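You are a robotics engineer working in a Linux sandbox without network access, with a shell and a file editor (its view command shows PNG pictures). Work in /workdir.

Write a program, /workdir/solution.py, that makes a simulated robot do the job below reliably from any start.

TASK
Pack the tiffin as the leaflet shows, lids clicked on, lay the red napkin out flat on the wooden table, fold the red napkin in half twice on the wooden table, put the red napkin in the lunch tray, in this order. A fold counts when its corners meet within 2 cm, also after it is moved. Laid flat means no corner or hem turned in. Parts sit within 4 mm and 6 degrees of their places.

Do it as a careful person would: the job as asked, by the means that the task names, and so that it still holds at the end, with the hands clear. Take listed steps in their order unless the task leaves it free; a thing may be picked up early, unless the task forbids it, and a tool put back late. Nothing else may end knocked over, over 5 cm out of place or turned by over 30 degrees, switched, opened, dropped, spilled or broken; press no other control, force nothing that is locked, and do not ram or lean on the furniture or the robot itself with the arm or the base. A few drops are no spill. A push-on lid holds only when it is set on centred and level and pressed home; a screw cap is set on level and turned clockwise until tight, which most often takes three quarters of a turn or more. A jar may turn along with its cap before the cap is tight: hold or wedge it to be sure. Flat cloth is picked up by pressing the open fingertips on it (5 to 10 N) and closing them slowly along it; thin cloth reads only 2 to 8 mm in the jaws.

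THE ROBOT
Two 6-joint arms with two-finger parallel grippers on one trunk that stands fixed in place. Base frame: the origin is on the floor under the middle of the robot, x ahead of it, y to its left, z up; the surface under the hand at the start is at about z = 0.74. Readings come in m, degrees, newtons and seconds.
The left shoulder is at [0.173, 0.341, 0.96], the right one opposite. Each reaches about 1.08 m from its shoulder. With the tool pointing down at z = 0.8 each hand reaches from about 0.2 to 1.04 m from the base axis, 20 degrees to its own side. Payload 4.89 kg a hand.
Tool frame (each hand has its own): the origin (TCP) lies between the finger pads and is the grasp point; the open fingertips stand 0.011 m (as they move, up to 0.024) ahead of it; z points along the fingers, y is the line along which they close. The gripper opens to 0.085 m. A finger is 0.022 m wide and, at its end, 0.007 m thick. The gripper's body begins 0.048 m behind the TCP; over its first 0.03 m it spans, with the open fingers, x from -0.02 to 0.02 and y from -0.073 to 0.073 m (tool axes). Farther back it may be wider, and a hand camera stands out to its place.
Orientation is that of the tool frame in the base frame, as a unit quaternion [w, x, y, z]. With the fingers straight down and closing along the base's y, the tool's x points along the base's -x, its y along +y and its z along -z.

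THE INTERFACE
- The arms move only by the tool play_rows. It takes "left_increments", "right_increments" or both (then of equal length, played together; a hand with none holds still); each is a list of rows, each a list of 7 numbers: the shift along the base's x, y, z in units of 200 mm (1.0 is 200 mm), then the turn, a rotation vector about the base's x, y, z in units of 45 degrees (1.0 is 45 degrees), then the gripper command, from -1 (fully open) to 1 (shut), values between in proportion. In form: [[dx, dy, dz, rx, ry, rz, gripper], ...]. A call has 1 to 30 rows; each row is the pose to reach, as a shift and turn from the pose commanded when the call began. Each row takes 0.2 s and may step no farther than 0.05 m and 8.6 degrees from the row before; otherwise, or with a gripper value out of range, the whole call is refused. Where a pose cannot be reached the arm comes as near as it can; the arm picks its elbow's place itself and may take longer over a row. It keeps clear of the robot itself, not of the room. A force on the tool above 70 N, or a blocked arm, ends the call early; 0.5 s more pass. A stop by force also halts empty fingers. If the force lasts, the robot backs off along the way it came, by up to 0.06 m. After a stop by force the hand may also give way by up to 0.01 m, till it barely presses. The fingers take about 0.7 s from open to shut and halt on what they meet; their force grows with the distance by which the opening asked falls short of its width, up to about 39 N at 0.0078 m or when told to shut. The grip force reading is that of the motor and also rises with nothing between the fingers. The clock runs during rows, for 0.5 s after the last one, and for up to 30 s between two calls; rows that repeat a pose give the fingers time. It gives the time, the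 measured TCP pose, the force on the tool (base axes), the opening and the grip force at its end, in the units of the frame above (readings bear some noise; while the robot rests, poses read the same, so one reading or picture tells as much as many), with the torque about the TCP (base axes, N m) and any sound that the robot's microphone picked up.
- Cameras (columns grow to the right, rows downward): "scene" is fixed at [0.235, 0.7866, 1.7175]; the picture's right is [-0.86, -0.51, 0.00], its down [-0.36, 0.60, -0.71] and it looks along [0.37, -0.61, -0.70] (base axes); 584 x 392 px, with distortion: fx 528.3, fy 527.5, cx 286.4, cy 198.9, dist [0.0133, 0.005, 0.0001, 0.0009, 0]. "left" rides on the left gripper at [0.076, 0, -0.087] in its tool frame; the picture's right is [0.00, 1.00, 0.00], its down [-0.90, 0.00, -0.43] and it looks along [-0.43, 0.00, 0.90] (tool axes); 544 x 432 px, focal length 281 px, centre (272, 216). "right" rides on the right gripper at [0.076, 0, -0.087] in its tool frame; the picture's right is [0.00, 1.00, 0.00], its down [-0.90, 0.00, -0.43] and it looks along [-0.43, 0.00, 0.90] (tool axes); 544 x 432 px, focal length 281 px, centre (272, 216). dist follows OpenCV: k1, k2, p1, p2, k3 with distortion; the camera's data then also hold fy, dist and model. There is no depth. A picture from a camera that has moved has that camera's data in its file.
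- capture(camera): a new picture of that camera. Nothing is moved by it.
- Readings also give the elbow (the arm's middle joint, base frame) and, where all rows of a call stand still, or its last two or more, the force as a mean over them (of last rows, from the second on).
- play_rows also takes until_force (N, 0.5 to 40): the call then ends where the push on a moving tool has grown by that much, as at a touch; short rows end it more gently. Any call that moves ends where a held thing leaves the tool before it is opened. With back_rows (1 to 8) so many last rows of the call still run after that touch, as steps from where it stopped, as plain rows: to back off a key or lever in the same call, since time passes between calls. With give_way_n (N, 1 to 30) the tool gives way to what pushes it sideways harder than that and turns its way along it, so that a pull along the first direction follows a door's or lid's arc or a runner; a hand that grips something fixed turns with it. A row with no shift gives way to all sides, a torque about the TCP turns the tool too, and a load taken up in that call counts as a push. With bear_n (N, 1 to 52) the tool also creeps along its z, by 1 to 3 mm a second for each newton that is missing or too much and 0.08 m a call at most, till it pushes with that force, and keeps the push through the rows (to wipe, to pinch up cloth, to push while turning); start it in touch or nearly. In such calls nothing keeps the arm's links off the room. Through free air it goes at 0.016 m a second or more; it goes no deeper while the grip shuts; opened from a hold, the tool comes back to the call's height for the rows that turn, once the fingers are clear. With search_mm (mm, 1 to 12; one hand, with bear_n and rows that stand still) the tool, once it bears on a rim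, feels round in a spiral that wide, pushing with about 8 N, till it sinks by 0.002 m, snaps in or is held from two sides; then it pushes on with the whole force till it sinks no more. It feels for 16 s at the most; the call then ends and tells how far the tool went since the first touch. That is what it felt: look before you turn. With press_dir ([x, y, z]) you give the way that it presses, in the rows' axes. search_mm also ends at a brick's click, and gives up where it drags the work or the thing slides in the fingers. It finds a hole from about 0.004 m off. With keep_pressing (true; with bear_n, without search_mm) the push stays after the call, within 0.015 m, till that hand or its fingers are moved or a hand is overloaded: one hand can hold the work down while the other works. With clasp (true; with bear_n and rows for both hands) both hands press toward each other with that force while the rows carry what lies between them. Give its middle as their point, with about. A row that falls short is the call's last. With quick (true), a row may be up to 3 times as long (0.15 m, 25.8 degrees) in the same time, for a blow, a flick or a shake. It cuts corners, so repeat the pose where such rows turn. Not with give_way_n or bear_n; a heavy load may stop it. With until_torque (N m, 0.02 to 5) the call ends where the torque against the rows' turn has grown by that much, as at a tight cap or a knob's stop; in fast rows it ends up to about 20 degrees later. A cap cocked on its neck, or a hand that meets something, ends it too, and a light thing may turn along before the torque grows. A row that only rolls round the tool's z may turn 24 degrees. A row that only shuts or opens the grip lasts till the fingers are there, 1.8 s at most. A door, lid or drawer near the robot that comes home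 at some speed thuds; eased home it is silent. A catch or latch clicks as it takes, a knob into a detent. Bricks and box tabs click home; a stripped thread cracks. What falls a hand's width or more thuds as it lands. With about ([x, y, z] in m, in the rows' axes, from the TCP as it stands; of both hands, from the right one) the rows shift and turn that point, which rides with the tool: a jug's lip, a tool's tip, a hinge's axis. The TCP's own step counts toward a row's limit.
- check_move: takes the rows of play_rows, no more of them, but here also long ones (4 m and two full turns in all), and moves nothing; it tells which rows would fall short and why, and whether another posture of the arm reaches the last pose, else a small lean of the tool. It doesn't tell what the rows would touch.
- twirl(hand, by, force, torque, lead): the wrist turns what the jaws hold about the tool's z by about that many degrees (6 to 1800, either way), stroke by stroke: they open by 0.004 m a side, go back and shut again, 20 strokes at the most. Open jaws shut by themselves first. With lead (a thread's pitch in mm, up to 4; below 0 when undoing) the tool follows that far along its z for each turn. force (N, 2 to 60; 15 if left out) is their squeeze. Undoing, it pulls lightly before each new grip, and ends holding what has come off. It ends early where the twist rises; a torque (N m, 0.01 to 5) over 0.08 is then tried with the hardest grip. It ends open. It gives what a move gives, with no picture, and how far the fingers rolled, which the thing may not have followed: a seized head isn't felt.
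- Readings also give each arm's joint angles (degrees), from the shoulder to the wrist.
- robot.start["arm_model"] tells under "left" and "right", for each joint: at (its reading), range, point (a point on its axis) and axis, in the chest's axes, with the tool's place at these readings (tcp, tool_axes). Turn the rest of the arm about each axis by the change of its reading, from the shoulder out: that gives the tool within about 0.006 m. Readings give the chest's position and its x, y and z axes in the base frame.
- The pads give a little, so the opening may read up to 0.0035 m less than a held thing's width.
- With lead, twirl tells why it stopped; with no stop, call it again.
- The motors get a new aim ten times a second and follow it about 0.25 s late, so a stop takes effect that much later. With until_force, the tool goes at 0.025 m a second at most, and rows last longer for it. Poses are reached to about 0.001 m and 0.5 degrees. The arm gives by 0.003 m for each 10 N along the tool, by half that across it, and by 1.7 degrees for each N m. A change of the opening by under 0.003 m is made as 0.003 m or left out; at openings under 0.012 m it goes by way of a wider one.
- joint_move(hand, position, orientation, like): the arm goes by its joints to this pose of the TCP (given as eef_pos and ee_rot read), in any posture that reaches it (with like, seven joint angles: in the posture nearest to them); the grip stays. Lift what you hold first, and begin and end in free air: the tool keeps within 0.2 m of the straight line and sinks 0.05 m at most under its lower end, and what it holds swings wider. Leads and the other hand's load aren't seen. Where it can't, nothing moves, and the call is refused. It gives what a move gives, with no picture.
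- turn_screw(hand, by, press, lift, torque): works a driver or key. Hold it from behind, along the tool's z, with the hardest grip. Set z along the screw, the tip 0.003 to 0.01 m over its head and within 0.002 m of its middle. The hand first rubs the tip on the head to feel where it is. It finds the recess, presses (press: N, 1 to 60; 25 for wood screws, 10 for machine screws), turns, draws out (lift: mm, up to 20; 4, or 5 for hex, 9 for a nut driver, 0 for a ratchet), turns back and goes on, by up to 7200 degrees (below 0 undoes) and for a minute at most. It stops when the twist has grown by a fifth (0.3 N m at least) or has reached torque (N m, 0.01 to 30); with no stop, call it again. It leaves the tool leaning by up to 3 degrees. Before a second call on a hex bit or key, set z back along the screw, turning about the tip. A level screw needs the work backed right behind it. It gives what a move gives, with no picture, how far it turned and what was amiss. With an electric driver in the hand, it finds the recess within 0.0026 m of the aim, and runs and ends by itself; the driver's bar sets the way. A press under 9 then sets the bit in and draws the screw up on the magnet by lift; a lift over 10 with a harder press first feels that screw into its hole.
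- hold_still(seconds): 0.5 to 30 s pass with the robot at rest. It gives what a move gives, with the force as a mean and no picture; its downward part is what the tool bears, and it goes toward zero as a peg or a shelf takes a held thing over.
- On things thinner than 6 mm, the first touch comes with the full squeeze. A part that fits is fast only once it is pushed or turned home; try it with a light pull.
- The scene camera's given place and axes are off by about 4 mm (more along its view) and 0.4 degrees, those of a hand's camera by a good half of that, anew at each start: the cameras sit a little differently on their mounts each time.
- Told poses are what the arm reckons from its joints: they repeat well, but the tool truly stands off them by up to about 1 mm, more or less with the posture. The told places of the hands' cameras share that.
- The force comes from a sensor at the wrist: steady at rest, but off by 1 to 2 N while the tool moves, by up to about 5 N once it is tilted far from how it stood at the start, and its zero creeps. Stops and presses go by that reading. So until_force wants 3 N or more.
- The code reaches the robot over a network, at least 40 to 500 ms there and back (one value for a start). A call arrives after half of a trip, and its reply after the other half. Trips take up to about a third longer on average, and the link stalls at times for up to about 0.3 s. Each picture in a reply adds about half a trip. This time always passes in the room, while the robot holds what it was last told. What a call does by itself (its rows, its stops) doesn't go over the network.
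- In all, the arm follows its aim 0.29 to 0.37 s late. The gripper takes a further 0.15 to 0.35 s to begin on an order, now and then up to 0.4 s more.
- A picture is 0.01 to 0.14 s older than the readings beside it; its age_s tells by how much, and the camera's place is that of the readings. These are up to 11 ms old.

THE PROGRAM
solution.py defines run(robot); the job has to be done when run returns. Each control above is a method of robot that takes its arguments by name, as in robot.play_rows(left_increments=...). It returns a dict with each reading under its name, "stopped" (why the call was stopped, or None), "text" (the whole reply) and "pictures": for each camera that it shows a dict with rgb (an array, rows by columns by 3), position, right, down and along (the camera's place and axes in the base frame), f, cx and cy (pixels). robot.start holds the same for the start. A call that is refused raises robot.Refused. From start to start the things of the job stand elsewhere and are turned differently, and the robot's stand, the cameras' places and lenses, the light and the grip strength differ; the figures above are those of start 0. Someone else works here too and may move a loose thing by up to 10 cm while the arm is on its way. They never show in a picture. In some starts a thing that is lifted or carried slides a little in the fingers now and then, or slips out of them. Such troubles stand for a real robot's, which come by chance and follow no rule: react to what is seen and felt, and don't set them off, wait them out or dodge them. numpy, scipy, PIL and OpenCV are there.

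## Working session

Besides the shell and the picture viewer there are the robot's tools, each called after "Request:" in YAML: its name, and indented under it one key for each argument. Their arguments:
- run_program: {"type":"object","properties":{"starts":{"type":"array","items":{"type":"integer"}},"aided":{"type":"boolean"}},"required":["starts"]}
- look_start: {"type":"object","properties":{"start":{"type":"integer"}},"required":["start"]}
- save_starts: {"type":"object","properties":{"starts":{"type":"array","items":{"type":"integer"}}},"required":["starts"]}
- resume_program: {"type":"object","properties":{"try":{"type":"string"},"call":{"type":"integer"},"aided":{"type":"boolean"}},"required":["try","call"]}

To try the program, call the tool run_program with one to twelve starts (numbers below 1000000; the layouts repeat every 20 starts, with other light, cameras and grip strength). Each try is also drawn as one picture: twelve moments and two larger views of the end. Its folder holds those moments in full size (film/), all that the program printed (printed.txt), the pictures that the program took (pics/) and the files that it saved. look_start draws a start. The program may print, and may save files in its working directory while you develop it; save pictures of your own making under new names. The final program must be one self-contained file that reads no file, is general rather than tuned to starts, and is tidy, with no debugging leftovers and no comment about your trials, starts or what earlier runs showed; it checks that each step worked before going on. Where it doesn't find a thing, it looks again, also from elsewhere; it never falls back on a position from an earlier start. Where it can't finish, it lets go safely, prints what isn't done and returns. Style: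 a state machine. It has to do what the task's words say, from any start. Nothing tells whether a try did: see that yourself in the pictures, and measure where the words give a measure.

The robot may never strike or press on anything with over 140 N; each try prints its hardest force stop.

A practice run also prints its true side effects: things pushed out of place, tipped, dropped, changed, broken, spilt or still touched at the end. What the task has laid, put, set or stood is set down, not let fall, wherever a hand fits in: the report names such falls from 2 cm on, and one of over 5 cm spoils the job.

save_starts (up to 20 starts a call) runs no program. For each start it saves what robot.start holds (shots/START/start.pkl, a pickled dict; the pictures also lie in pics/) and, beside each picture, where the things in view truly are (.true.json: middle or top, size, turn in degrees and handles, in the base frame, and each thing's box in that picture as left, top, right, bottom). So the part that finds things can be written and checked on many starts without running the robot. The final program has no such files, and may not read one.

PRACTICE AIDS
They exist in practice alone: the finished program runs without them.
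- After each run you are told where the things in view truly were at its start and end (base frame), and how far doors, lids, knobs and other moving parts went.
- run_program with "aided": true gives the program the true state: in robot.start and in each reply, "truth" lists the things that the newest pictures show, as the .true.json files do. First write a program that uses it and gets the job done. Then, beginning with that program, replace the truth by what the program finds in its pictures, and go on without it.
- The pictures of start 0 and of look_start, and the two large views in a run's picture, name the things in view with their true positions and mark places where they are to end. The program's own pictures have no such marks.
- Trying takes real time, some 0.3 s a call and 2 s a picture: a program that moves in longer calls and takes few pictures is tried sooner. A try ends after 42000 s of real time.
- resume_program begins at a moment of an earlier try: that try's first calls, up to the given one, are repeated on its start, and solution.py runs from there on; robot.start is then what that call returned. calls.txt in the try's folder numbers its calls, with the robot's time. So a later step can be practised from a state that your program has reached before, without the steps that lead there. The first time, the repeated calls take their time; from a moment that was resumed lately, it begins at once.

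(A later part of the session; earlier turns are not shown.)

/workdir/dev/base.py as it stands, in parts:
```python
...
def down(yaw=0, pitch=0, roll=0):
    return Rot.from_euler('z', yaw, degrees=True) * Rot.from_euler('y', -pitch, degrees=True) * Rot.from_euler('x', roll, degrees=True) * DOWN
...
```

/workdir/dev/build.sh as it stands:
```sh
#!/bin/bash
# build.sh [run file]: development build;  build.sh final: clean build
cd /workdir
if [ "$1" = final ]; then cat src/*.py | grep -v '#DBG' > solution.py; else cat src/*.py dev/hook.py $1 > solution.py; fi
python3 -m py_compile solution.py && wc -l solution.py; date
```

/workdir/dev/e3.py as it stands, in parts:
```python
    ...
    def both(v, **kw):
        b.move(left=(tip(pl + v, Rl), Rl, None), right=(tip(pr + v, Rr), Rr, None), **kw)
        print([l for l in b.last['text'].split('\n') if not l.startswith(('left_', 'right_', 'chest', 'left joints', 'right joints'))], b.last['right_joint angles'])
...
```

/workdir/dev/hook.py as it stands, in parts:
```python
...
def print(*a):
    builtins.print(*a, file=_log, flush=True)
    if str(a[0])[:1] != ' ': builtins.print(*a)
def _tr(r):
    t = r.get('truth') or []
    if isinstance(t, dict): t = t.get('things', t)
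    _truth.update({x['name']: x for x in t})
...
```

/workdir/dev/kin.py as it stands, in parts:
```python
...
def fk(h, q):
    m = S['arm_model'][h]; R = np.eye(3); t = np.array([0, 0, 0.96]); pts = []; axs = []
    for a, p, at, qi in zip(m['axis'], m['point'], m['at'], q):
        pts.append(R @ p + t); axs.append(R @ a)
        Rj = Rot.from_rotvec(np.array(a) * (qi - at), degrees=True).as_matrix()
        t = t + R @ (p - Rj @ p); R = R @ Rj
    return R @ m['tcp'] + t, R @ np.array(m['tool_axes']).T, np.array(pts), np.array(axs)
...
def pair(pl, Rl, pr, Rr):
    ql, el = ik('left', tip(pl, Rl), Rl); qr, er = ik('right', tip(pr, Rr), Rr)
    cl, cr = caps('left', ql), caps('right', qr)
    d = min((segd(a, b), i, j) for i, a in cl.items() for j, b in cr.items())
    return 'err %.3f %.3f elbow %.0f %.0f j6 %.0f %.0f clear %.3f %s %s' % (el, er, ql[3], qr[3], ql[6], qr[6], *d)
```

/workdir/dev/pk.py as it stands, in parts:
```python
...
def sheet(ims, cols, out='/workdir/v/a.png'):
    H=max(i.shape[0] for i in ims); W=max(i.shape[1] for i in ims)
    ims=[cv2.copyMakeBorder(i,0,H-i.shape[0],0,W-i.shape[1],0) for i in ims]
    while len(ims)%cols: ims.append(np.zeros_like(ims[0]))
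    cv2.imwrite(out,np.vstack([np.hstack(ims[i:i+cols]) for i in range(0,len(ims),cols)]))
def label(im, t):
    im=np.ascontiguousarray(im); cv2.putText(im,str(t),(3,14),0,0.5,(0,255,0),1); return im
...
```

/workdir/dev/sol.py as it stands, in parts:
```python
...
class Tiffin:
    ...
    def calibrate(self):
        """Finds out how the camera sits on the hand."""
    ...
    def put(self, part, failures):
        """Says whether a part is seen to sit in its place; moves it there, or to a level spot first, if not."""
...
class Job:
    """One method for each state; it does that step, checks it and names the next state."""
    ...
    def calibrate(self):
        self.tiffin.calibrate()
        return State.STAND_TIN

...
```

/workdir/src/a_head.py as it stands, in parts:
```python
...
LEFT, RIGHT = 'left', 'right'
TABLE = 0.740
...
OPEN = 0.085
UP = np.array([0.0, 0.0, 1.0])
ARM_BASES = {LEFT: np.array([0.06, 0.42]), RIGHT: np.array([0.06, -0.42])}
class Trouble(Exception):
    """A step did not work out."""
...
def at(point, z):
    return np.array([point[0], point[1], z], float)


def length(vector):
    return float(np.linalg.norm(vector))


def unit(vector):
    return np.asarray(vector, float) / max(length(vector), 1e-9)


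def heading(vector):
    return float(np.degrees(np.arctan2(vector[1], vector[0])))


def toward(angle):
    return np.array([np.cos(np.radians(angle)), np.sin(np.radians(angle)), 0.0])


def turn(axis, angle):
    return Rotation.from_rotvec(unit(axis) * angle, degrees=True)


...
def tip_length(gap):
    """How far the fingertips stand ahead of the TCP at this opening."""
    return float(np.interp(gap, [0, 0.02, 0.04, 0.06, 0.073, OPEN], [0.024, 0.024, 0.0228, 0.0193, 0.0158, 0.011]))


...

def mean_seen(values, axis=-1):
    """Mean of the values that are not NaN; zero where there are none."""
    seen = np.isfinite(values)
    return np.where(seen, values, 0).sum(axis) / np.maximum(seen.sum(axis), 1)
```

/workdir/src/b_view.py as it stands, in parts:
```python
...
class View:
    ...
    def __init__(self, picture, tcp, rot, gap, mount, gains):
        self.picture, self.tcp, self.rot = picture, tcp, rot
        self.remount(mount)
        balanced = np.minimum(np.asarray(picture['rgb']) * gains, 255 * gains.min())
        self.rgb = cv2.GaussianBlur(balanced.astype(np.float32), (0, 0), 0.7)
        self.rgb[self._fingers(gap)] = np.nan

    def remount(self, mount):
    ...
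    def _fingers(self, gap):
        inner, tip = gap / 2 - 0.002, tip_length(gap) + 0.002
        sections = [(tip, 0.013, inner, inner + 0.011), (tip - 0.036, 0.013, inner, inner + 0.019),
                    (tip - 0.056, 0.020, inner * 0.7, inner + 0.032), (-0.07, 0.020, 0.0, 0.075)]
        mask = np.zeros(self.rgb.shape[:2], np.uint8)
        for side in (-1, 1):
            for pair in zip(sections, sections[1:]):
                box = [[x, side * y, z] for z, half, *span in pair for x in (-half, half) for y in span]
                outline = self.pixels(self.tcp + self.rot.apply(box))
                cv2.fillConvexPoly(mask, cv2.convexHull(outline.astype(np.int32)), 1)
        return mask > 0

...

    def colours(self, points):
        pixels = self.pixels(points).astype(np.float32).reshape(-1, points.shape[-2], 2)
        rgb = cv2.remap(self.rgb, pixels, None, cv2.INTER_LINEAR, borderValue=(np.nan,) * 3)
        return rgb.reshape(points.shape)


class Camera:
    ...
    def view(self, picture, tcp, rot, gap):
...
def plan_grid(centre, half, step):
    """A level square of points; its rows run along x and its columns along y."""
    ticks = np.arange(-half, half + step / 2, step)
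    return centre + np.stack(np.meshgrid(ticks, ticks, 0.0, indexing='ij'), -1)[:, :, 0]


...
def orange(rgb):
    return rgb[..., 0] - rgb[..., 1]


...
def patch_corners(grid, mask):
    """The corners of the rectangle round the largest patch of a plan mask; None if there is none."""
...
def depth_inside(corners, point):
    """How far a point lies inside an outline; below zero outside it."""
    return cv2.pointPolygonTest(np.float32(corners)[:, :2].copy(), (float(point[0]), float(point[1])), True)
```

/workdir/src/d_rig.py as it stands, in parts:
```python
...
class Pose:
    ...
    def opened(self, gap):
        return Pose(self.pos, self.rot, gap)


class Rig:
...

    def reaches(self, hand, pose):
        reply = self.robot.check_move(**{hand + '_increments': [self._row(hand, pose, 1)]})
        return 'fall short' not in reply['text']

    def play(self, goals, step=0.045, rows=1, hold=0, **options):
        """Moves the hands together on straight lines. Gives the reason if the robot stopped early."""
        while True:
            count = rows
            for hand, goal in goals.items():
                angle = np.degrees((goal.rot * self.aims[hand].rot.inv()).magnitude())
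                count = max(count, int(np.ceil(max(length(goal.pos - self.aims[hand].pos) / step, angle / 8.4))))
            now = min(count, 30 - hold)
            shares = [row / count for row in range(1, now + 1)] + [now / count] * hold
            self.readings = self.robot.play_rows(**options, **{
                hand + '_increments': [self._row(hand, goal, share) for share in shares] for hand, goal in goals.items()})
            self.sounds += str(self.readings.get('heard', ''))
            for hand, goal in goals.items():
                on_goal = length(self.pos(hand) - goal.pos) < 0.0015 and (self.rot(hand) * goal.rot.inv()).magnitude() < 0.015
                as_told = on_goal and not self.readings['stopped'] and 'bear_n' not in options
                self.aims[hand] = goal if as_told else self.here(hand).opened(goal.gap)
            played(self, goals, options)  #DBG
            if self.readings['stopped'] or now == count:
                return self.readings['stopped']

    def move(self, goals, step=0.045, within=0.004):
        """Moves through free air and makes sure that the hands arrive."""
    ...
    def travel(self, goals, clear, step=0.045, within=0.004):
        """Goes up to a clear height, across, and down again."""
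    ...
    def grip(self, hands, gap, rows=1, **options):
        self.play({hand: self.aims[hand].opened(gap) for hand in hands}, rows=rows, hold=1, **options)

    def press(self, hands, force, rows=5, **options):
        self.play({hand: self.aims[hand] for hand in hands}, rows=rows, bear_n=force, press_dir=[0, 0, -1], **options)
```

```bash
cd /workdir/dev && grep -n "def tip" -A4 base.py; python3 - <<'E'
import kin
from kin import *
old=kin.caps
def caps2(h,q):
    c=old(h,q); x,M,P,A=fk(h,q); c['upper']=(P[1],P[3]+0.13*A[3],0.05); return c
kin.caps=caps2
for edge,mid in ((0.505,0.005),(0.405,-0.145),(0.555,-0.095),(0.355,0.055),(0.455,0.055),(0.555,0.005)):
    lane=mid-0.012; print(edge,mid)
    for dy,z in ((0,0),(0,0.19),(-0.145,0.18),(0.065,0.01),(0.12,0.18),(-0.09,0.01)):
        a=pair(np.array([edge+0.03,lane+dy,0.74+z]),down(0,10),np.array([edge+0.352,lane+dy,0.74+z]),down(0,15))
        b=pair(np.array([edge+0.352,lane+dy,0.74+z]),down(0,15),np.array([edge+0.03,lane+dy,0.74+z]),down(0,10))
        print('  ',dy,z,'Lnear',a,'| Rnear',b)
E
```

```text
97:def tip(p, R): return np.array(p) - R.apply([0, 0, 0.024])
98-def wrot(axis, deg): return Rot.from_rotvec(np.array(axis, float) / np.linalg.norm(axis) * deg, degrees=True)
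99-def widths(b, tag, h='left'):
100-    t = things(b.last).get('red napkin')
101-    if not t: return print(tag, 'no truth')
0.505 0.005
   0 0 Lnear err 0.000 0.000 elbow 106 54 j6 32 20 clear 0.100 box w2 | Rnear err 0.000 0.000 elbow 51 108 j6 21 31 clear 0.101 w2 box
   0 0.19 Lnear err 0.000 0.000 elbow 98 44 j6 32 20 clear 0.100 box w2 | Rnear err 0.000 0.000 elbow 42 100 j6 21 31 clear 0.101 w2 box
   -0.145 0.18 Lnear err 0.000 0.000 elbow 77 64 j6 42 10 clear 0.091 box w2 | Rnear err 0.043 0.000 elbow 2 115 j6 28 16 clear 0.089 w2 box
   0.065 0.01 Lnear err 0.000 0.000 elbow 114 42 j6 26 24 clear 0.104 box w2 | Rnear err 0.000 0.000 elbow 61 99 j6 16 36 clear 0.096 w2 box
   0.12 0.18 Lnear err 0.000 0.002 elbow 112 2 j6 21 27 clear 0.107 box w2 | Rnear err 0.000 0.000 elbow 60 84 j6 13 39 clear 0.093 w2 box
   -0.09 0.01 Lnear err 0.000 0.000 elbow 94 65 j6 38 14 clear 0.094 box w2 | Rnear err 0.000 0.000 elbow 32 118 j6 26 22 clear 0.108 w2 box
0.405 -0.145
   0 0 Lnear err 0.000 0.000 elbow 95 91 j6 48 11 clear 0.092 box w2 | Rnear err 0.000 0.000 elbow 49 137 j6 33 20 clear 0.118 w2 box
   0 0.19 Lnear err 0.000 0.000 elbow 87 84 j6 48 11 clear 0.092 box w2 | Rnear err 0.000 0.000 elbow 38 126 j6 33 20 clear 0.118 w2 box
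   -0.145 0.18 Lnear err 0.000 0.000 elbow 58 93 j6 55 -1 clear 0.048 w3 fore | Rnear err 0.093 0.000 elbow 2 137 j6 38 -3 clear 0.101 w2 box
   0.065 0.01 Lnear err 0.000 0.000 elbow 105 86 j6 44 16 clear 0.096 box w2 | Rnear err 0.000 0.000 elbow 62 130 j6 29 28 clear 0.112 w2 box
   0.12 0.18 Lnear err 0.000 0.000 elbow 106 73 j6 40 20 clear 0.100 box w2 | Rnear err 0.000 0.000 elbow 63 115 j6 25 34 clear 0.107 w2 box
   -0.09 0.01 Lnear err 0.000 0.000 elbow 78 97 j6 53 3 clear 0.088 box w2 | Rnear err 0.000 0.000 elbow 16 145 j6 37 7 clear 0.126 w2 box
0.555 -0.095
   0 0 Lnear err 0.000 0.000 elbow 85 53 j6 36 12 clear 0.093 box w2 | Rnear err 0.033 0.000 elbow 2 112 j6 25 19 clear 0.086 w2 box
   0 0.19 Lnear err 0.000 0.000 elbow 77 44 j6 36 12 clear 0.093 box w2 | Rnear err 0.070 0.000 elbow 2 104 j6 24 19 clear 0.069 w2 box
   -0.145 0.18 Lnear err 0.000 0.000 elbow 49 58 j6 45 2 clear 0.056 w3 fore | Rnear err 0.212 0.000 elbow 2 115 j6 30 4 clear 0.060 w2 fing
   0.065 0.01 Lnear err 0.000 0.000 elbow 95 44 j6 32 16 clear 0.096 box w2 | Rnear err 0.000 0.000 elbow 25 105 j6 21 25 clear 0.102 w2 box
   0.12 0.18 Lnear err 0.000 0.000 elbow 95 18 j6 28 20 clear 0.100 box w2 | Rnear err 0.000 0.000 elbow 27 91 j6 18 30 clear 0.098 w2 box
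   -0.09 0.01 Lnear err 0.000 0.000 elbow 70 62 j6 42 6 clear 0.088 w3 fore | Rnear err 0.136 0.000 elbow 2 119 j6 28 10 clear 0.068 w2 box
0.355 0.055
   0 0 Lnear err 0.000 0.000 elbow 129 79 j6 36 27 clear 0.110 box w2 | Rnear err 0.000 0.000 elbow 90 117 j6 21 44 clear 0.101 w2 box
   0 0.19 Lnear err 0.000 0.000 elbow 120 72 j6 36 27 clear 0.110 box w2 | Rnear err 0.000 0.000 elbow 83 109 j6 21 44 clear 0.101 w2 box
   -0.145 0.18 Lnear err 0.000 0.000 elbow 101 89 j6 48 17 clear 0.096 box w2 | Rnear err 0.000 0.000 elbow 63 127 j6 31 30 clear 0.115 w2 box
   0.065 0.01 Lnear err 0.000 0.000 elbow 137 69 j6 29 32 clear 0.116 box w2 | Rnear err 0.000 0.000 elbow 96 107 j6 16 49 clear 0.096 w2 box
   0.12 0.18 Lnear err 0.000 0.000 elbow 133 51 j6 22 35 clear 0.122 box w2 | Rnear err 0.000 0.000 elbow 94 91 j6 11 52 clear 0.092 w2 box
   -0.09 0.01 Lnear err 0.000 0.000 elbow 117 90 j6 44 21 clear 0.101 box w2 | Rnear err 0.000 0.000 elbow 78 130 j6 28 36 clear 0.110 w2 box
0.455 0.055
   0 0 Lnear err 0.000 0.000 elbow 118 59 j6 30 24 clear 0.105 box w2 | Rnear err 0.000 0.000 elbow 71 107 j6 19 37 clear 0.098 w2 box
   0 0.19 Lnear err 0.000 0.000 elbow 110 50 j6 30 24 clear 0.105 box w2 | Rnear err 0.000 0.000 elbow 63 99 j6 19 37 clear 0.098 w2 box
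   -0.145 0.18 Lnear err 0.000 0.000 elbow 91 70 j6 42 14 clear 0.094 box w2 | Rnear err 0.000 0.000 elbow 38 117 j6 28 24 clear 0.110 w2 box
   0.065 0.01 Lnear err 0.000 0.000 elbow 126 46 j6 23 28 clear 0.111 box w2 | Rnear err 0.000 0.000 elbow 77 98 j6 14 42 clear 0.094 w2 box
   0.12 0.18 Lnear err 0.000 0.000 elbow 122 15 j6 17 31 clear 0.115 box w2 | Rnear err 0.000 0.000 elbow 76 81 j6 10 45 clear 0.091 w2 box
   -0.09 0.01 Lnear err 0.000 0.000 elbow 107 71 j6 38 18 clear 0.098 box w2 | Rnear err 0.000 0.000 elbow 58 119 j6 24 30 clear 0.105 w2 box
0.555 0.005
   0 0 Lnear err 0.000 0.000 elbow 99 38 j6 29 19 clear 0.098 box w2 | Rnear err 0.000 0.000 elbow 34 101 j6 19 28 clear 0.099 w2 box
   0 0.19 Lnear err 0.000 0.000 elbow 91 24 j6 29 19 clear 0.098 box w2 | Rnear err 0.000 0.000 elbow 19 93 j6 19 28 clear 0.099 w2 box
   -0.145 0.18 Lnear err 0.000 0.000 elbow 70 50 j6 39 9 clear 0.089 w2 upper | Rnear err 0.110 0.000 elbow 2 108 j6 26 15 clear 0.064 w2 box
   0.065 0.01 Lnear err 0.000 0.000 elbow 107 19 j6 24 22 clear 0.103 box w2 | Rnear err 0.000 0.000 elbow 46 93 j6 15 33 clear 0.095 w2 box
   0.12 0.18 Lnear err 0.000 0.072 elbow 105 2 j6 19 25 clear 0.069 box w2 | Rnear err 0.000 0.000 elbow 45 77 j6 12 37 clear 0.092 w2 box
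   -0.09 0.01 Lnear err 0.000 0.000 elbow 87 52 j6 36 13 clear 0.093 box w2 | Rnear err 0.022 0.000 elbow 2 111 j6 24 20 clear 0.092 w2 box
```

```bash
cd /workdir && python3 - <<'E'
import re
p='src/b_view.py'; s=open(p).read()
s=s.replace('''        balanced = np.minimum(np.asarray(picture['rgb']) * gains, 255 * gains.min())
        self.rgb = cv2.GaussianBlur(balanced.astype(np.float32), (0, 0), 0.7)
        self.rgb[self._fingers(gap)] = np.nan
''','''        self.raw = np.array(picture['rgb'], np.float32)
        self.balanced = cv2.GaussianBlur(np.float32(np.minimum(self.raw * gains, 255 * gains.min())), (0, 0), 0.7)
        hidden = self._fingers(gap)
        self.raw[hidden] = self.balanced[hidden] = np.nan
''')
s=s.replace("mask = np.zeros(self.rgb.shape[:2], np.uint8)","mask = np.zeros(self.raw.shape[:2], np.uint8)")
s=s.replace('''    def colours(self, points):''','''    def colours(self, points, raw=False):''')
s=s.replace("rgb = cv2.remap(self.rgb, pixels,","rgb = cv2.remap(self.raw if raw else self.balanced, pixels,")
open(p,'w').write(s)
p='src/a_head.py'; s=open(p).read()
s=s[:s.index('def mean_seen')]
open(p,'w').write(s)
p='src/d_rig.py'; s=open(p).read()
s=s[:s.index('    def reaches(')]+s[s.index('    def play('):]
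open(p,'w').write(s)
E
cat > src/f_sheet.py <<'E'
# ---------------------------------------------------------------- finding the napkin, the tray and the table's edge

SIDE = 0.35
CLOTH_TOP = TABLE + 0.003
TRAY_RIM = TABLE + 0.018
PLAN_STEP = 0.0012
AHEAD, LEFTWARD = toward(0), toward(90)


@dataclass
class Sheet:
    """The napkin as it is seen from above."""
    grid: np.ndarray
    colours: np.ndarray     # at the points of that grid
    outline: np.ndarray
    corners: np.ndarray     # of the four straight sides that fit the outline: far left, far right, near right, near left

    @property
    def centre(self):
        return self.corners.mean(0)

    @property
    def share(self):
        """Its area as a share of the whole napkin's."""
        return cv2.contourArea(np.float32(self.outline[:, :2])) / SIDE ** 2

    @property
    def sides(self):
        """The lengths of its far, right, near and left side."""
        return np.linalg.norm(np.roll(self.corners, -1, 0) - self.corners, axis=-1)

    @property
    def dents(self):
        """By how much the outline falls short of each corner."""
        return np.array([max(0.0, -depth_inside(self.outline, corner)) for corner in self.corners])

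    def tip(self, way):
        """The point of the outline that lies farthest one way."""
        return self.outline[np.argmax(self.outline @ way)]


def mosaic(views, grid):
    """The colours at a grid's points, each from the view that looks down on it most steeply."""
    colours = np.array([view.colours(grid, raw=True) for view in views])
    slants = np.array([np.linalg.norm(grid - view.origin, axis=-1) / (view.origin[2] - TABLE) for view in views])
    best = np.where(np.isnan(colours[..., 0]), np.inf, slants).argmin(0)
    return np.take_along_axis(colours, best[None, ..., None], 0)[0]


def red_checks(colours):
    r, g, b = np.moveaxis(colours, -1, 0)
    return ndimage.binary_opening((r - g > 0.33 * r) & (np.abs(g - b) < 0.4 * (r - g)) & (r > 50), np.ones((3, 3)))


def largest_patch(mask):
    labels, count = ndimage.label(mask)
    return labels == np.bincount(labels[mask]).argmax() if count else mask


def cloth_mask(colours):
    """Where a plan shows the napkin: its red checks, grown out to the border with the table."""
    r, g, b = np.moveaxis(colours, -1, 0)
    red = red_checks(colours)
    red &= largest_patch(ndimage.distance_transform_edt(~red) * PLAN_STEP < 0.025)
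    if red.sum() * PLAN_STEP ** 2 < 0.002:
        return None
    away = ndimage.distance_transform_edt(~red) * PLAN_STEP
    core = ndimage.distance_transform_edt(away < 0.02) * PLAN_STEP > 0.022
    kinds = np.select([core, (away > 0.04) | np.isnan(r), away < 0.008], [cv2.GC_FGD, cv2.GC_BGD, cv2.GC_PR_FGD],
                      cv2.GC_PR_BGD).astype(np.uint8)
    tints = np.nan_to_num(np.stack([50 + 3 * (g - b), 100 + 0.4 * (r - g), 0.2 * g], -1)).clip(0, 255).astype(np.uint8)
    cv2.grabCut(tints, kinds, None, None, None, 4, cv2.GC_INIT_WITH_MASK)
    return largest_patch(ndimage.binary_opening(np.isin(kinds, (cv2.GC_FGD, cv2.GC_PR_FGD)), np.ones((3, 3))))


def fit_corners(outline):
    """The corners of four straight sides that fit an outline, clockwise from the far left."""
    corners = cv2.boxPoints(cv2.minAreaRect(np.float32(outline))).astype(float)
    corners = corners[np.argsort([(90 - heading(corner - corners.mean(0))) % 360 for corner in corners])]
    for reach in (0.05, 0.012):
        normals, offsets = [], []
        for start, end in zip(corners, np.roll(corners, -1, 0)):
            way = unit(end - start)
            along, across = (outline - (start + end) / 2) @ way, (outline - start) @ [-way[1], way[0]]
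            near = outline[(np.abs(along) < 0.42 * length(end - start)) & (np.abs(across) < reach)]
            line = cv2.fitLine(np.float32(np.vstack([near, start, end]) * 1000), cv2.DIST_L1, 0, 0.01, 0.001).ravel()
            normals.append([-line[1], line[0]])
            offsets.append(normals[-1] @ line[2:] / 1000)
        corners = np.array([np.linalg.lstsq([normals[side - 1], normals[side]], [offsets[side - 1], offsets[side]],
                                            rcond=None)[0] for side in range(4)], float)
    return corners


def find_sheet(views, around):
    """The napkin, if the views show it within 0.3 m of a point; else None."""
    grid = plan_grid(at(around, CLOTH_TOP), 0.3, PLAN_STEP)
    colours = mosaic(views, grid)
    mask = cloth_mask(colours)
    if mask is None:
        return None
    columns, rows = cv2.findContours(mask.astype(np.uint8), cv2.RETR_EXTERNAL, cv2.CHAIN_APPROX_NONE)[0][0][:, 0].T
    outline = grid[rows, columns]
    return Sheet(grid, colours, outline, np.array([at(corner, CLOTH_TOP) for corner in fit_corners(outline[:, :2])]))


def still_there(sheet, view, point):
    """Whether a close picture shows the napkin round a point as it was seen before."""
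    slack, half = round(0.009 / PLAN_STEP), round(0.06 / PLAN_STEP)
    row, column = np.clip(np.round((point - sheet.grid[0, 0])[:2] / PLAN_STEP).astype(int),
                          half + slack, len(sheet.grid) - half - slack)
    now = orange(view.colours(sheet.grid[row - half:row + half, column - half:column + half], raw=True))
    half += slack
    before = orange(sheet.colours[row - half:row + half, column - half:column + half])
    likeness = cv2.matchTemplate(np.nan_to_num(before), np.nan_to_num(now), cv2.TM_CCOEFF_NORMED,
                                 mask=np.float32(np.isfinite(now)))
    print('  likeness', round(float(np.nan_to_num(likeness).max()), 2), (np.array(np.unravel_index(np.nan_to_num(likeness).argmax(), likeness.shape)) - slack) * 1.2)  #DBG
    return np.nan_to_num(likeness).max() > 0.6


def find_tray(view):
    """The corners of as much of the tray as a view shows; None if it shows none."""
    grid = plan_grid(at(view.tcp, TRAY_RIM), 0.45, 0.002)
    r, g, b = np.moveaxis(view.colours(grid), -1, 0)
    corners = patch_corners(grid, (g > 1.35 * r) & (b > 1.35 * r) & (b < 1.5 * g) & (g > 30))
    return None if corners is None else np.array([at(corner, TRAY_RIM) for corner in corners])


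def find_edge(view, y):
    """How far ahead the wooden top begins, as a view from above it shows; None if it does not."""
    xs, ys = np.arange(0.1, 0.9, 0.001), y + np.arange(-0.16, 0.16, 0.004)
    r, g, b = np.moveaxis(view.colours(np.stack(np.meshgrid(xs, ys, TABLE, indexing='ij'), -1)[:, :, 0], raw=True), -1, 0)
    warmth = (g - b) / (g + 10)
    rise = np.percentile(np.nan_to_num(warmth[8:] - warmth[:-8]), 35, axis=1)
    rise = ndimage.gaussian_filter1d(rise, 2)
    return float(xs[4 + rise.argmax()]) if rise.max() > 0.05 else None


E
cat > src/g_cloth.py <<'E'
# ---------------------------------------------------------------- handling cloth

CLEAR = 0.91    # the TCP's height for moves across the table
AJAR = 0.014    # an opening at which the fingers press on cloth without catching it


def tips_at(point, yaw, gap, lean=0.0, roll=0.0, height=0.0):
    """The pose with the fingertips round a point, at a height over the table.

    The wrist leans to the camera's side, and rolls toward the finger on the tool's +y side.
    """
    rot = turn(toward(yaw), -roll) * turn(toward(yaw - 90), lean) * down(yaw)
    lowest = TABLE + 0.001 + 0.011 * np.sin(np.radians(abs(lean)))
    return Pose(at(point, lowest + height) - rot.apply([0, 0, tip_length(gap)]), rot, gap)


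def shifted(poses, shift):
    return {hand: pose.shifted(shift) for hand, pose in poses.items()}


class ClothHands:
    """Presses, drags, pinches and releases cloth with one hand or both."""

    def __init__(self, rig):
        self.rig = rig

    def hover(self, poses, sheet):
        """Goes to just above the poses and makes sure that the napkin still lies as it was seen."""
        self.rig.travel(shifted(poses, 0.03 * UP), CLEAR)
        hand = min(poses)
        if not still_there(sheet, self.rig.look(hand), poses[hand].pos):
            raise Trouble('the napkin is no longer where it was')

    def bear_on(self, poses, force):
        self.rig.move(shifted(poses, 0.008 * UP), step=0.01)
        self.rig.press(poses, force, rows=6)

    def slide(self, shifts, force, angle=0.0):
        """Slides and turns the cloth under the fingertips."""
        aims = self.rig.aims
        self.rig.play({hand: Pose(aims[hand].pos + at(shift, 0), turn(UP, angle) * aims[hand].rot, aims[hand].gap)
                       for hand, shift in shifts.items()},
                      step=0.008, rows=1 + int(abs(angle) / 4), bear_n=force, press_dir=[0, 0, -1])

    def pinch(self, inward, force, last_force=3):
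        """Closes the fingers along the cloth. Each hand goes its inward way meanwhile, so that one finger stays put."""
        rig = self.rig
        for gap, rows, push in ((0.028, 4, force), (AJAR, 4, force), (0.0, 1, last_force)):
            goals = {hand: rig.aims[hand].shifted(way * (rig.aims[hand].gap - max(gap, 0.005)) / 2).opened(gap)
                     for hand, way in inward.items()}
            rig.play(goals, rows=rows, hold=2, bear_n=push, press_dir=[0, 0, -1])

    def carry(self, poses, step=0.015):
        """Moves the hands that hold the cloth, and makes sure that they still do."""
        self.rig.move(poses, step, within=0.012)
        if not all(0.0008 < self.rig.gap(hand) < AJAR for hand in poses):
            raise Trouble('the napkin is not in the fingers')

    def release(self, hands, gap, away=0.06 * UP):
        self.rig.grip(hands, gap)
        self.rig.play({hand: self.rig.aims[hand].shifted(away) for hand in hands}, step=0.015)


E
cat > src/h_napkin.py <<'E'
# ---------------------------------------------------------------- laying out, folding and moving the napkin

OUTWARD = {LEFT: 1, RIGHT: -1}
TRAY_LOOKOUTS = [(0.58, -0.38), (0.72, -0.42), (0.45, -0.55), (0.45, -0.2), (0.7, -0.15), (0.62, -0.7)]
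NAPKIN_LOOKOUTS = [(0.0, 0.0), (0.0, -0.2), (0.0, 0.2), (0.12, 0.0), (-0.15, 0.0)]


class Napkin:
    """Works on the napkin in the free lane between the tray and the tiffin's board."""

    def __init__(self, rig, tiffin):
        self.rig, self.tiffin, self.hands = rig, tiffin, ClothHands(rig)
        self.tray = None    # its corners
        self.edge = None    # x of the table's near edge
        self.lane = None    # y of the lane's middle
        self.sheet = None   # the napkin as it was last seen

    # -- looking

    def spot(self, ahead, left=0.0):
        """A point of the table, from where the lane's middle meets the near edge."""
        return np.array([self.edge + ahead, self.lane + left, CLOTH_TOP])

    def lookout(self, hand, point, lean=0.0):
        """A pose high over a point, or as near to it as the arm reaches."""
        reach = point[:2] - ARM_BASES[hand]
        wrist = at(ARM_BASES[hand] + unit(reach) * min(length(reach), 0.79), 1.25)
        rot = turn(LEFTWARD, -lean) * down()
        return Pose(wrist + rot.apply(0.24 * UP), rot, OPEN)

    def look_over(self, hand, point, lean=0.0):
        self.rig.travel({hand: self.lookout(hand, np.asarray(point), lean)}, CLEAR, within=0.1)
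        return self.rig.look(hand)

    def locate_tray(self):
        last = [] if self.tray is None else [self.tray.mean(0)]
        for point in last + TRAY_LOOKOUTS:
            for _ in range(3):
                corners = find_tray(self.look_over(RIGHT, point))
                if corners is None or depth_inside(corners, corners.mean(0)) < 0.03:
                    break
                seen_from, point = point, corners.mean(0)
                if length(point[:2] - seen_from[:2]) < 0.025 and depth_inside(corners, point) > 0.1:
                    self.tray = corners
                    return
        raise Trouble('the lunch tray is not to be seen')

    def survey(self):
        """Finds the tray, the lane and the table's edge."""
        self.locate_tray()
        self.lane = (self.tray[:, 1].max() + self.tiffin.board[:, 1].min()) / 2 - 0.012
        for back in (0.08, 0.16, 0.0):
            self.edge = find_edge(self.look_over(LEFT, [self.tray[:, 0].mean() - back, self.lane], -10), self.lane)
            print('  tray', self.tray * 1000, 'lane', self.lane, 'edge', self.edge)  #DBG
            if self.edge:
                return
        raise Trouble('the edge of the table is not to be seen')

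    def look(self):
        """Sees how the napkin lies, with the right hand out of the way."""
        for shift in NAPKIN_LOOKOUTS:
            point = self.spot(0.19 + shift[0], shift[1])
            self.rig.travel({LEFT: self.lookout(LEFT, point, -10), RIGHT: self.lookout(RIGHT, self.spot(0.1, -0.4 + shift[1]))},
                            CLEAR, within=0.1)
            self.sheet = find_sheet([self.rig.look(LEFT), self.look_over(LEFT, point, 10)], point)
            if self.sheet and np.abs(self.sheet.outline - point).max() < 0.29:
                seen(self)  #DBG
                return self.sheet
        raise Trouble('the napkin is not to be seen')

    # -- laying it out

    def far_corners(self):
        return {hand: self.sheet.tip(0.6 * AHEAD + side * LEFTWARD) for hand, side in OUTWARD.items()}

    def spread(self):
        """Drags the two far corners apart."""
        corners = self.far_corners()
        poses = {hand: tips_at(corners[hand] - 0.014 * (AHEAD + side * LEFTWARD), 0, 0.0, 15, 12 * side)
                 for hand, side in OUTWARD.items()}
        self.hands.hover(poses, self.sheet)
        self.hands.bear_on(poses, 4)
        self.hands.slide({hand: self.spot(0.38, 0.17 * side) - corners[hand] for hand, side in OUTWARD.items()}, 4)
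        self.hands.release(poses, AJAR)

    def shake_out(self):
        """Lets the napkin hang by its far corners in front of the table, and draws it back on over the edge."""
        def holding(ahead, height, lean=15):
            return {hand: tips_at(self.spot(ahead, 0.138 * side), 0, 0.0, lean, height=height) for hand, side in OUTWARD.items()}

        corners = self.far_corners()
        poses = {hand: tips_at(corners[hand] - 0.013 * (AHEAD + side * LEFTWARD), 0, 0.04, 15) for hand, side in OUTWARD.items()}
        self.hands.hover(poses, self.sheet)
        self.hands.bear_on(poses, 8)
        peek(self, 'press', poses)  #DBG
        self.hands.pinch({hand: -side * LEFTWARD for hand, side in OUTWARD.items()}, 8)
        peek(self, 'pinch', poses)  #DBG
        self.hands.carry(holding(0.34, 0.04))
        for way in ((0.1, 0.38), (-0.04, 0.38, 5), (-0.04, 0.08, 5), (0.22, 0.08), (0.335, 0.03)):
            self.hands.carry(holding(*way), 0.023)
        self.hands.carry(holding(0.35, 0.005), 0.01)
        peek(self, 'down', poses)  #DBG
        self.hands.release(poses, 0.04)
        peek(self, 'released', poses)  #DBG

    # -- folding it

    def fold_once(self):
        """Lifts the napkin by its middle line, so that the halves hang together, and lays them down sideways."""
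        far_left, far_right, near_right, near_left = self.sheet.corners
        near, far = (near_left + near_right) / 2, (far_left + far_right) / 2
        along, yaw = unit(far - near), heading(far - near)
        aside = K.get('aside', -0.003) * toward(yaw + 90)
        poses = {LEFT: tips_at(near + 0.018 * along + aside, yaw, 0.04, 10), RIGHT: tips_at(far - 0.01 * along + aside, yaw, 0.04, 15)}
        span = length(far - near) - 0.028 + K.get('taut', 0)

        def holding(left, height, x=0):
            return {LEFT: tips_at(self.spot(0.03 + x, left), 0, 0.0, 10, height=height),
                    RIGHT: tips_at(self.spot(0.03 + x + span, left), 0, 0.0, 15, height=height)}

        self.hands.hover(poses, self.sheet)
        self.hands.bear_on(poses, 6)
        self.hands.pinch(dict.fromkeys(poses, 0 * UP), 6)
        peek(self, 'pinch', poses)  #DBG
        self.hands.carry(holding(0.0, 0.19))
        peek(self, 'up', [])  #DBG
        self.hands.carry(holding(-0.145, 0.18))
        peek(self, 'side', [])  #DBG
        self.hands.carry(holding(0.055, 0.008))
        peek(self, 'down', [])  #DBG
        self.hands.release(poses, 0.03, 0.06 * UP + 0.03 * LEFTWARD)

    def fold_twice(self):
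        """Carries the far end of the halved napkin over to its near end."""
        far_left, far_right, near_right, near_left = self.sheet.corners
        along = unit(far_left + far_right - near_left - near_right)
        yaw, across = heading(along), np.cross(UP, along)
        starts = {LEFT: far_left - 0.022 * across - 0.019 * along, RIGHT: far_right + 0.03 * across - 0.019 * along}
        ways = {LEFT: (near_left - far_left) @ along + 0.063, RIGHT: (near_right - far_right) @ along + 0.063}

        def holding(share, height, gap=0.0):
            return {hand: tips_at(starts[hand] + share * ways[hand] * along, yaw - 90 * side, gap, 12 + 10 * side,
                                  side * (2 - 42 * share), height) for hand, side in OUTWARD.items()}

        poses = holding(0.0, 0.0, 0.05)
        self.hands.hover(poses, self.sheet)
        self.hands.bear_on(poses, 10)
        peek(self, 'press', poses)  #DBG
        self.hands.pinch(dict.fromkeys(poses, -along), 10)
        peek(self, 'pinch', poses)  #DBG
        for share, height in ((0.1, 0.03), (0.3, 0.09), (0.6, 0.1), (0.9, 0.06)):
            self.hands.carry(holding(share, height))
        self.hands.carry(holding(1.0, 0.018), 0.01)
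        peek(self, 'down', poses)  #DBG
        self.hands.release(poses, 0.02, 0.022 * UP - 0.05 * along)


E
cat >> dev/hook.py <<'E'
K = {}
def _corners(n):
    t = _truth.get('red napkin')
    if not t or 'own_corners' not in t: return ''
    c = np.array(t['own_corners']); o = ((c - at(n.spot(0), TABLE)) * 1000).round().astype(int)
    d = np.linalg.norm(c[:, None] - c[None], axis=-1) * 1000
    return ' '.join(f'{x},{y},{z}' for x, y, z in o) + f" top {round(t['top_z']*1000-740)} open {t['lies_open']}" + (f' SPREAD {d.max():.0f}' if d.max() < 100 else f' PAIRS {d[0,1]:.0f} {d[2,3]:.0f}' if d[0, 1] < 80 else '')
def seen(n):
    s = n.sheet; o = ((s.corners - n.spot(0)) * 1000).round().astype(int)
    print(' SEEN', ' '.join(f'{x},{y}' for x, y, z in o), f'share {s.share:.3f} sides', (s.sides * 1000).round(), 'dents', (s.dents * 1000).round(), '| TRUE', _corners(n), 'pic', _n[0], 'call', _calls[0])
    im = np.nan_to_num(s.colours).clip(0, 255).astype(np.uint8)[:, :, ::-1].copy()
    px = lambda p: np.round((np.array(p) - s.grid[0, 0])[:, 1::-1] / PLAN_STEP).astype(np.int32)
    cv2.polylines(im, [px(s.outline)], True, (0, 160, 0)); cv2.polylines(im, [px(s.corners)], True, (255, 0, 0))
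    for p in px(_truth.get('red napkin', {}).get('own_corners', np.zeros((0, 3)))): cv2.circle(im, tuple(map(int, p)), 2, (0, 0, 0), -1)
    cv2.imwrite(f'sheet_{_n[0]:03d}.png', im[::-1, ::-1])
def peek(n, tag, hands):
    if not K.get('peek'): return
    for h in hands: n.rig.look(h)
    if not hands: _tr(n.rig.robot.capture(camera='scene'))
    print(' PEEK', tag, _corners(n), 'gaps', n.rig.gap(LEFT), n.rig.gap(RIGHT), 'pic', _n[0], 'call', _calls[0])
_calls = [0]
def counted(robot):
    for name in ('play_rows', 'capture'):
        def wrap(f):
            def g(**k): _calls[0] += 1; return f(**k)
            return g
        setattr(robot, name, wrap(getattr(robot, name)))
E
cat > dev/x.py <<'E'
def run(robot):
    counted(robot); _tr(robot.start); K['peek'] = 1
    job = Job(robot); job.survey(); job.calibrate()
    print(' MOUNT', job.rig.cameras[LEFT].mount.round(5).tolist())
    n = Napkin(job.rig, job.tiffin); n.survey()
    for step in (n.spread, n.shake_out, n.fold_once, n.fold_twice):
        n.look(); step()
    n.look()
E
cat > dev/s.sh <<'E'
#!/bin/bash
# summary of last run's logs
cd /workdir; n=$(ls runs | tail -1 | cut -d_ -f1); for d in runs/${2:-$n}_*; do echo "== $d"; grep -E "${1:-SEEN|PEEK|^[^ ]}" $d/log.txt; done
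E
chmod +x dev/s.sh; dev/build.sh dev/x.py
```

```text
1406 solution.py
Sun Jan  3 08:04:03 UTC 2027
```

Request:
run_program:
  starts: [0,1,4,9]
  aided: true

```text
start 0: the program ran to its end; ended at 163 s after 114 calls; force stops 0; side effects: none; picture: runs/042_start0/film.png
truly, at the start (base frame, m): bottom tiffin tin middle [0.676, 0.269, 0.771], turned -90.0 degrees; mini mayo tub middle [0.575, 0.343, 0.762], turned 104.0 degrees; cooling ring middle [0.681, 0.401, 0.758], turned -90.0 degrees; cutlet tin middle [0.814, 0.269, 0.773], turned -90.0 degrees; white tub lid middle [0.556, 0.26, 0.755], turned -48.0 degrees; tiffin lid middle [0.814, 0.399, 0.765], turned -90.0 degrees; red napkin middle [0.734, 0.007, 0.754], its own corners [[0.901, 0.091, 0.741], [0.894, -0.089, 0.744], [0.569, -0.078, 0.741], [0.573, 0.087, 0.742]], 40% lying open; wooden table top [0.892, 0.005, 0.74], turned -90.0 degrees; lunch tray top [0.665, -0.324, 0.744], turned -89.0 degrees; lunch tray middle [0.665, -0.324, 0.749], turned -89.0 degrees
truly, at the end (base frame, m): bottom tiffin tin middle [0.676, 0.269, 0.771], turned -90.0 degrees; mini mayo tub middle [0.575, 0.343, 0.762], turned 104.0 degrees; cooling ring middle [0.681, 0.401, 0.758], turned -90.0 degrees; cutlet tin middle [0.814, 0.269, 0.773], turned -90.0 degrees; white tub lid middle [0.556, 0.26, 0.755], turned -48.0 degrees; tiffin lid middle [0.814, 0.399, 0.765], turned -90.0 degrees; red napkin middle [0.592, -0.03, 0.743], its own corners [[0.513, -0.084, 0.753], [0.502, -0.104, 0.755], [0.515, -0.117, 0.741], [0.517, -0.109, 0.741]], 27% lying open; wooden table top [0.892, 0.005, 0.74], turned -90.0 degrees; lunch tray top [0.665, -0.324, 0.744], turned -89.0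 degrees; lunch tray middle [0.665, -0.324, 0.749], turned -89.0 degrees; tiffin leaflet middle [1.081, 0.125, 0.873], turned -90.0 degrees; tiffin board middle [0.706, 0.333, 0.744], turned -90.0 degrees

start 1: the program crashed; ended at 213 s after 112 calls; force stops 0; side effects: none; picture: runs/042_start1/film.png
truly, at the start (base frame, m): bottom tiffin tin middle [0.576, 0.119, 0.771], turned -90.0 degrees; mini mayo tub middle [0.446, 0.218, 0.762], turned -34.0 degrees; cooling ring middle [0.581, 0.251, 0.758], turned -90.0 degrees; cutlet tin middle [0.714, 0.119, 0.773], turned -90.0 degrees; white tub lid middle [0.471, 0.113, 0.755], turned 20.0 degrees; tiffin lid middle [0.714, 0.249, 0.765], turned -90.0 degrees; red napkin middle [0.634, -0.143, 0.754], its own corners [[0.801, -0.059, 0.741], [0.794, -0.238, 0.744], [0.469, -0.228, 0.741], [0.473, -0.063, 0.742]], 40% lying open; wooden table top [0.793, -0.145, 0.74], turned -90.0 degrees; lunch tray top [0.591, -0.473, 0.744], turned -90.0 degrees; tiffin board middle [0.606, 0.183, 0.744], turned -90.0 degrees; lunch tray middle [0.591, -0.473, 0.749], turned -90.0 degrees; tiffin leaflet middle [0.981, -0.025, 0.873], turned -90.0 degrees
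truly, at the end (base frame, m): bottom tiffin tin middle [0.576, 0.119, 0.771], turned -90.0 degrees; mini mayo tub middle [0.446, 0.218, 0.762], turned -34.0 degrees; cooling ring middle [0.581, 0.251, 0.758], turned -90.0 degrees; cutlet tin middle [0.714, 0.119, 0.773], turned -90.0 degrees; white tub lid middle [0.471, 0.113, 0.755], turned 20.0 degrees; tiffin lid middle [0.714, 0.249, 0.765], turned -90.0 degrees; red napkin middle [0.499, -0.169, 0.746], its own corners [[0.536, -0.215, 0.756], [0.397, -0.221, 0.745], [0.423, -0.265, 0.741], [0.412, -0.251, 0.741]], 27% lying open; wooden table top [0.793, -0.145, 0.74], turned -90.0 degrees; lunch tray top [0.591, -0.473, 0.744], turned -90.0 degrees; lunch tray middle [0.591, -0.473, 0.749], turned -90.0 degrees; tiffin board middle [0.606, 0.183, 0.744], turned -90.0 degrees
Traceback (most recent call last):
  File "solution.py", line 1406, in run
    n.look()
    ~~~~~~^^
  File "solution.py", line 1178, in look
    self.rig.travel({LEFT: self.lookout(LEFT, point, -10), RIGHT: self.lookout(RIGHT, self.spot(0.1, -0.4 + shift[1]))},
    ~~~~~~~~~~~~~~~^^^^^^^^^^^^^^^^^^^^^^^^^^^^^^^^^^^^^^^^^^^^^^^^^^^^^^^^^^^^^^^^^^^^^^^^^^^^^^^^^^^^^^^^^^^^^^^^^^^^^
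  File "solution.py", line 517, in travel
    self.move(low, min(step, 0.03), within=0.03)
    ~~~~~~~~~^^^^^^^^^^^^^^^^^^^^^^^^^^^^^^^^^^^
  File "solution.py", line 511, in move
    raise Trouble('a hand cannot get to where it should')
<run_path>.Trouble: a hand cannot get to where it should

start 4: the program crashed; ended at 160 s after 92 calls; force stops 0; side effects: none; picture: runs/042_start4/film.png
truly, at the start (base frame, m): bottom tiffin tin middle [0.724, 0.168, 0.771], turned -91.0 degrees; mini mayo tub middle [0.609, 0.326, 0.762], turned 130.0 degrees; cooling ring middle [0.732, 0.3, 0.758], turned -91.0 degrees; cutlet tin middle [0.862, 0.166, 0.773], turned -91.0 degrees; white tub lid middle [0.597, 0.097, 0.751], turned -172.0 degrees; tiffin lid middle [0.864, 0.296, 0.765], turned -91.0 degrees; red napkin middle [0.784, -0.093, 0.754], its own corners [[0.951, -0.009, 0.741], [0.944, -0.189, 0.744], [0.619, -0.178, 0.741], [0.623, -0.013, 0.742]], 40% lying open; wooden table top [0.942, -0.095, 0.74], turned -90.0 degrees; lunch tray top [0.741, -0.423, 0.744], turned -90.0 degrees; tiffin board middle [0.755, 0.232, 0.744], turned -91.0 degrees
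truly, at the end (base frame, m): bottom tiffin tin middle [0.724, 0.168, 0.771], turned -91.0 degrees; mini mayo tub middle [0.609, 0.326, 0.762], turned 130.0 degrees; cooling ring middle [0.732, 0.3, 0.758], turned -91.0 degrees; cutlet tin middle [0.862, 0.166, 0.773], turned -91.0 degrees; white tub lid middle [0.597, 0.097, 0.751], turned -172.0 degrees; tiffin lid middle [0.864, 0.296, 0.765], turned -91.0 degrees; red napkin middle [0.753, -0.132, 0.742], its own corners [[0.922, -0.217, 0.75], [0.927, -0.196, 0.742], [0.581, -0.219, 0.745], [0.575, -0.21, 0.741]], 50% lying open; wooden table top [0.942, -0.095, 0.74], turned -90.0 degrees; lunch tray top [0.741, -0.423, 0.744], turned -90.0 degrees; tiffin leaflet middle [1.131, 0.025, 0.873], turned -90.0 degrees; lunch tray middle [0.741, -0.423, 0.749], turned -90.0 degrees; tiffin board middle [0.755, 0.232, 0.744], turned -91.0 degrees
Traceback (most recent call last):
  File "solution.py", line 1405, in run
    n.look(); step()
              ~~~~^^
  File "solution.py", line 1261, in fold_twice
    self.hands.hover(poses, self.sheet)
    ~~~~~~~~~~~~~~~~^^^^^^^^^^^^^^^^^^^
  File "solution.py", line 1081, in hover
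    self.rig.travel(shifted(poses, 0.03 * UP), CLEAR)
    ~~~~~~~~~~~~~~~^^^^^^^^^^^^^^^^^^^^^^^^^^^^^^^^^^
  File "solution.py", line 520, in travel
    self.move(goals, step, within)
    ~~~~~~~~~^^^^^^^^^^^^^^^^^^^^^
  File "solution.py", line 511, in move
    raise Trouble('a hand cannot get to where it should')
<run_path>.Trouble: a hand cannot get to where it should

start 9: the program ran to its end; ended at 171 s after 114 calls; force stops 0; side effects: none; picture: runs/042_start9/film.png
truly, at the start (base frame, m): bottom tiffin tin middle [0.526, 0.319, 0.771], turned -90.0 degrees; mini mayo tub middle [0.425, 0.401, 0.762], turned -75.0 degrees; cooling ring middle [0.531, 0.451, 0.758], turned -90.0 degrees; cutlet tin middle [0.664, 0.319, 0.773], turned -90.0 degrees; white tub lid middle [0.389, 0.257, 0.751], turned -57.0 degrees; tiffin lid middle [0.664, 0.449, 0.765], turned -90.0 degrees; red napkin middle [0.584, 0.057, 0.754], its own corners [[0.751, 0.141, 0.741], [0.744, -0.039, 0.744], [0.419, -0.028, 0.741], [0.423, 0.137, 0.742]], 40% lying open; wooden table top [0.742, 0.055, 0.74], turned -90.0 degrees; lunch tray top [0.541, -0.273, 0.744], turned -90.0 degrees; tiffin board middle [0.556, 0.383, 0.744], turned -90.0 degrees; lunch tray middle [0.541, -0.273, 0.749], turned -90.0 degrees; tiffin leaflet middle [0.931, 0.175, 0.873], turned -90.0 degrees
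truly, at the end (base frame, m): bottom tiffin tin middle [0.526, 0.319, 0.771], turned -90.0 degrees; mini mayo tub middle [0.425, 0.401, 0.762], turned -75.0 degrees; cooling ring middle [0.531, 0.451, 0.758], turned -90.0 degrees; cutlet tin middle [0.664, 0.319, 0.773], turned -90.0 degrees; white tub lid middle [0.389, 0.257, 0.751], turned -57.0 degrees; tiffin lid middle [0.664, 0.449, 0.765], turned -90.0 degrees; red napkin middle [0.443, 0.023, 0.744], its own corners [[0.369, -0.046, 0.752], [0.352, -0.031, 0.745], [0.361, -0.063, 0.741], [0.361, -0.061, 0.741]], 26% lying open; wooden table top [0.742, 0.055, 0.74], turned -90.0 degrees; lunch tray top [0.541, -0.273, 0.744], turned -90.0 degrees; lunch tray middle [0.541, -0.273, 0.749], turned -90.0 degrees; tiffin leaflet middle [0.931, 0.175, 0.873], turned -90.0 degrees; tiffin board middle [0.556, 0.383, 0.744], turned -90.0 degrees
```

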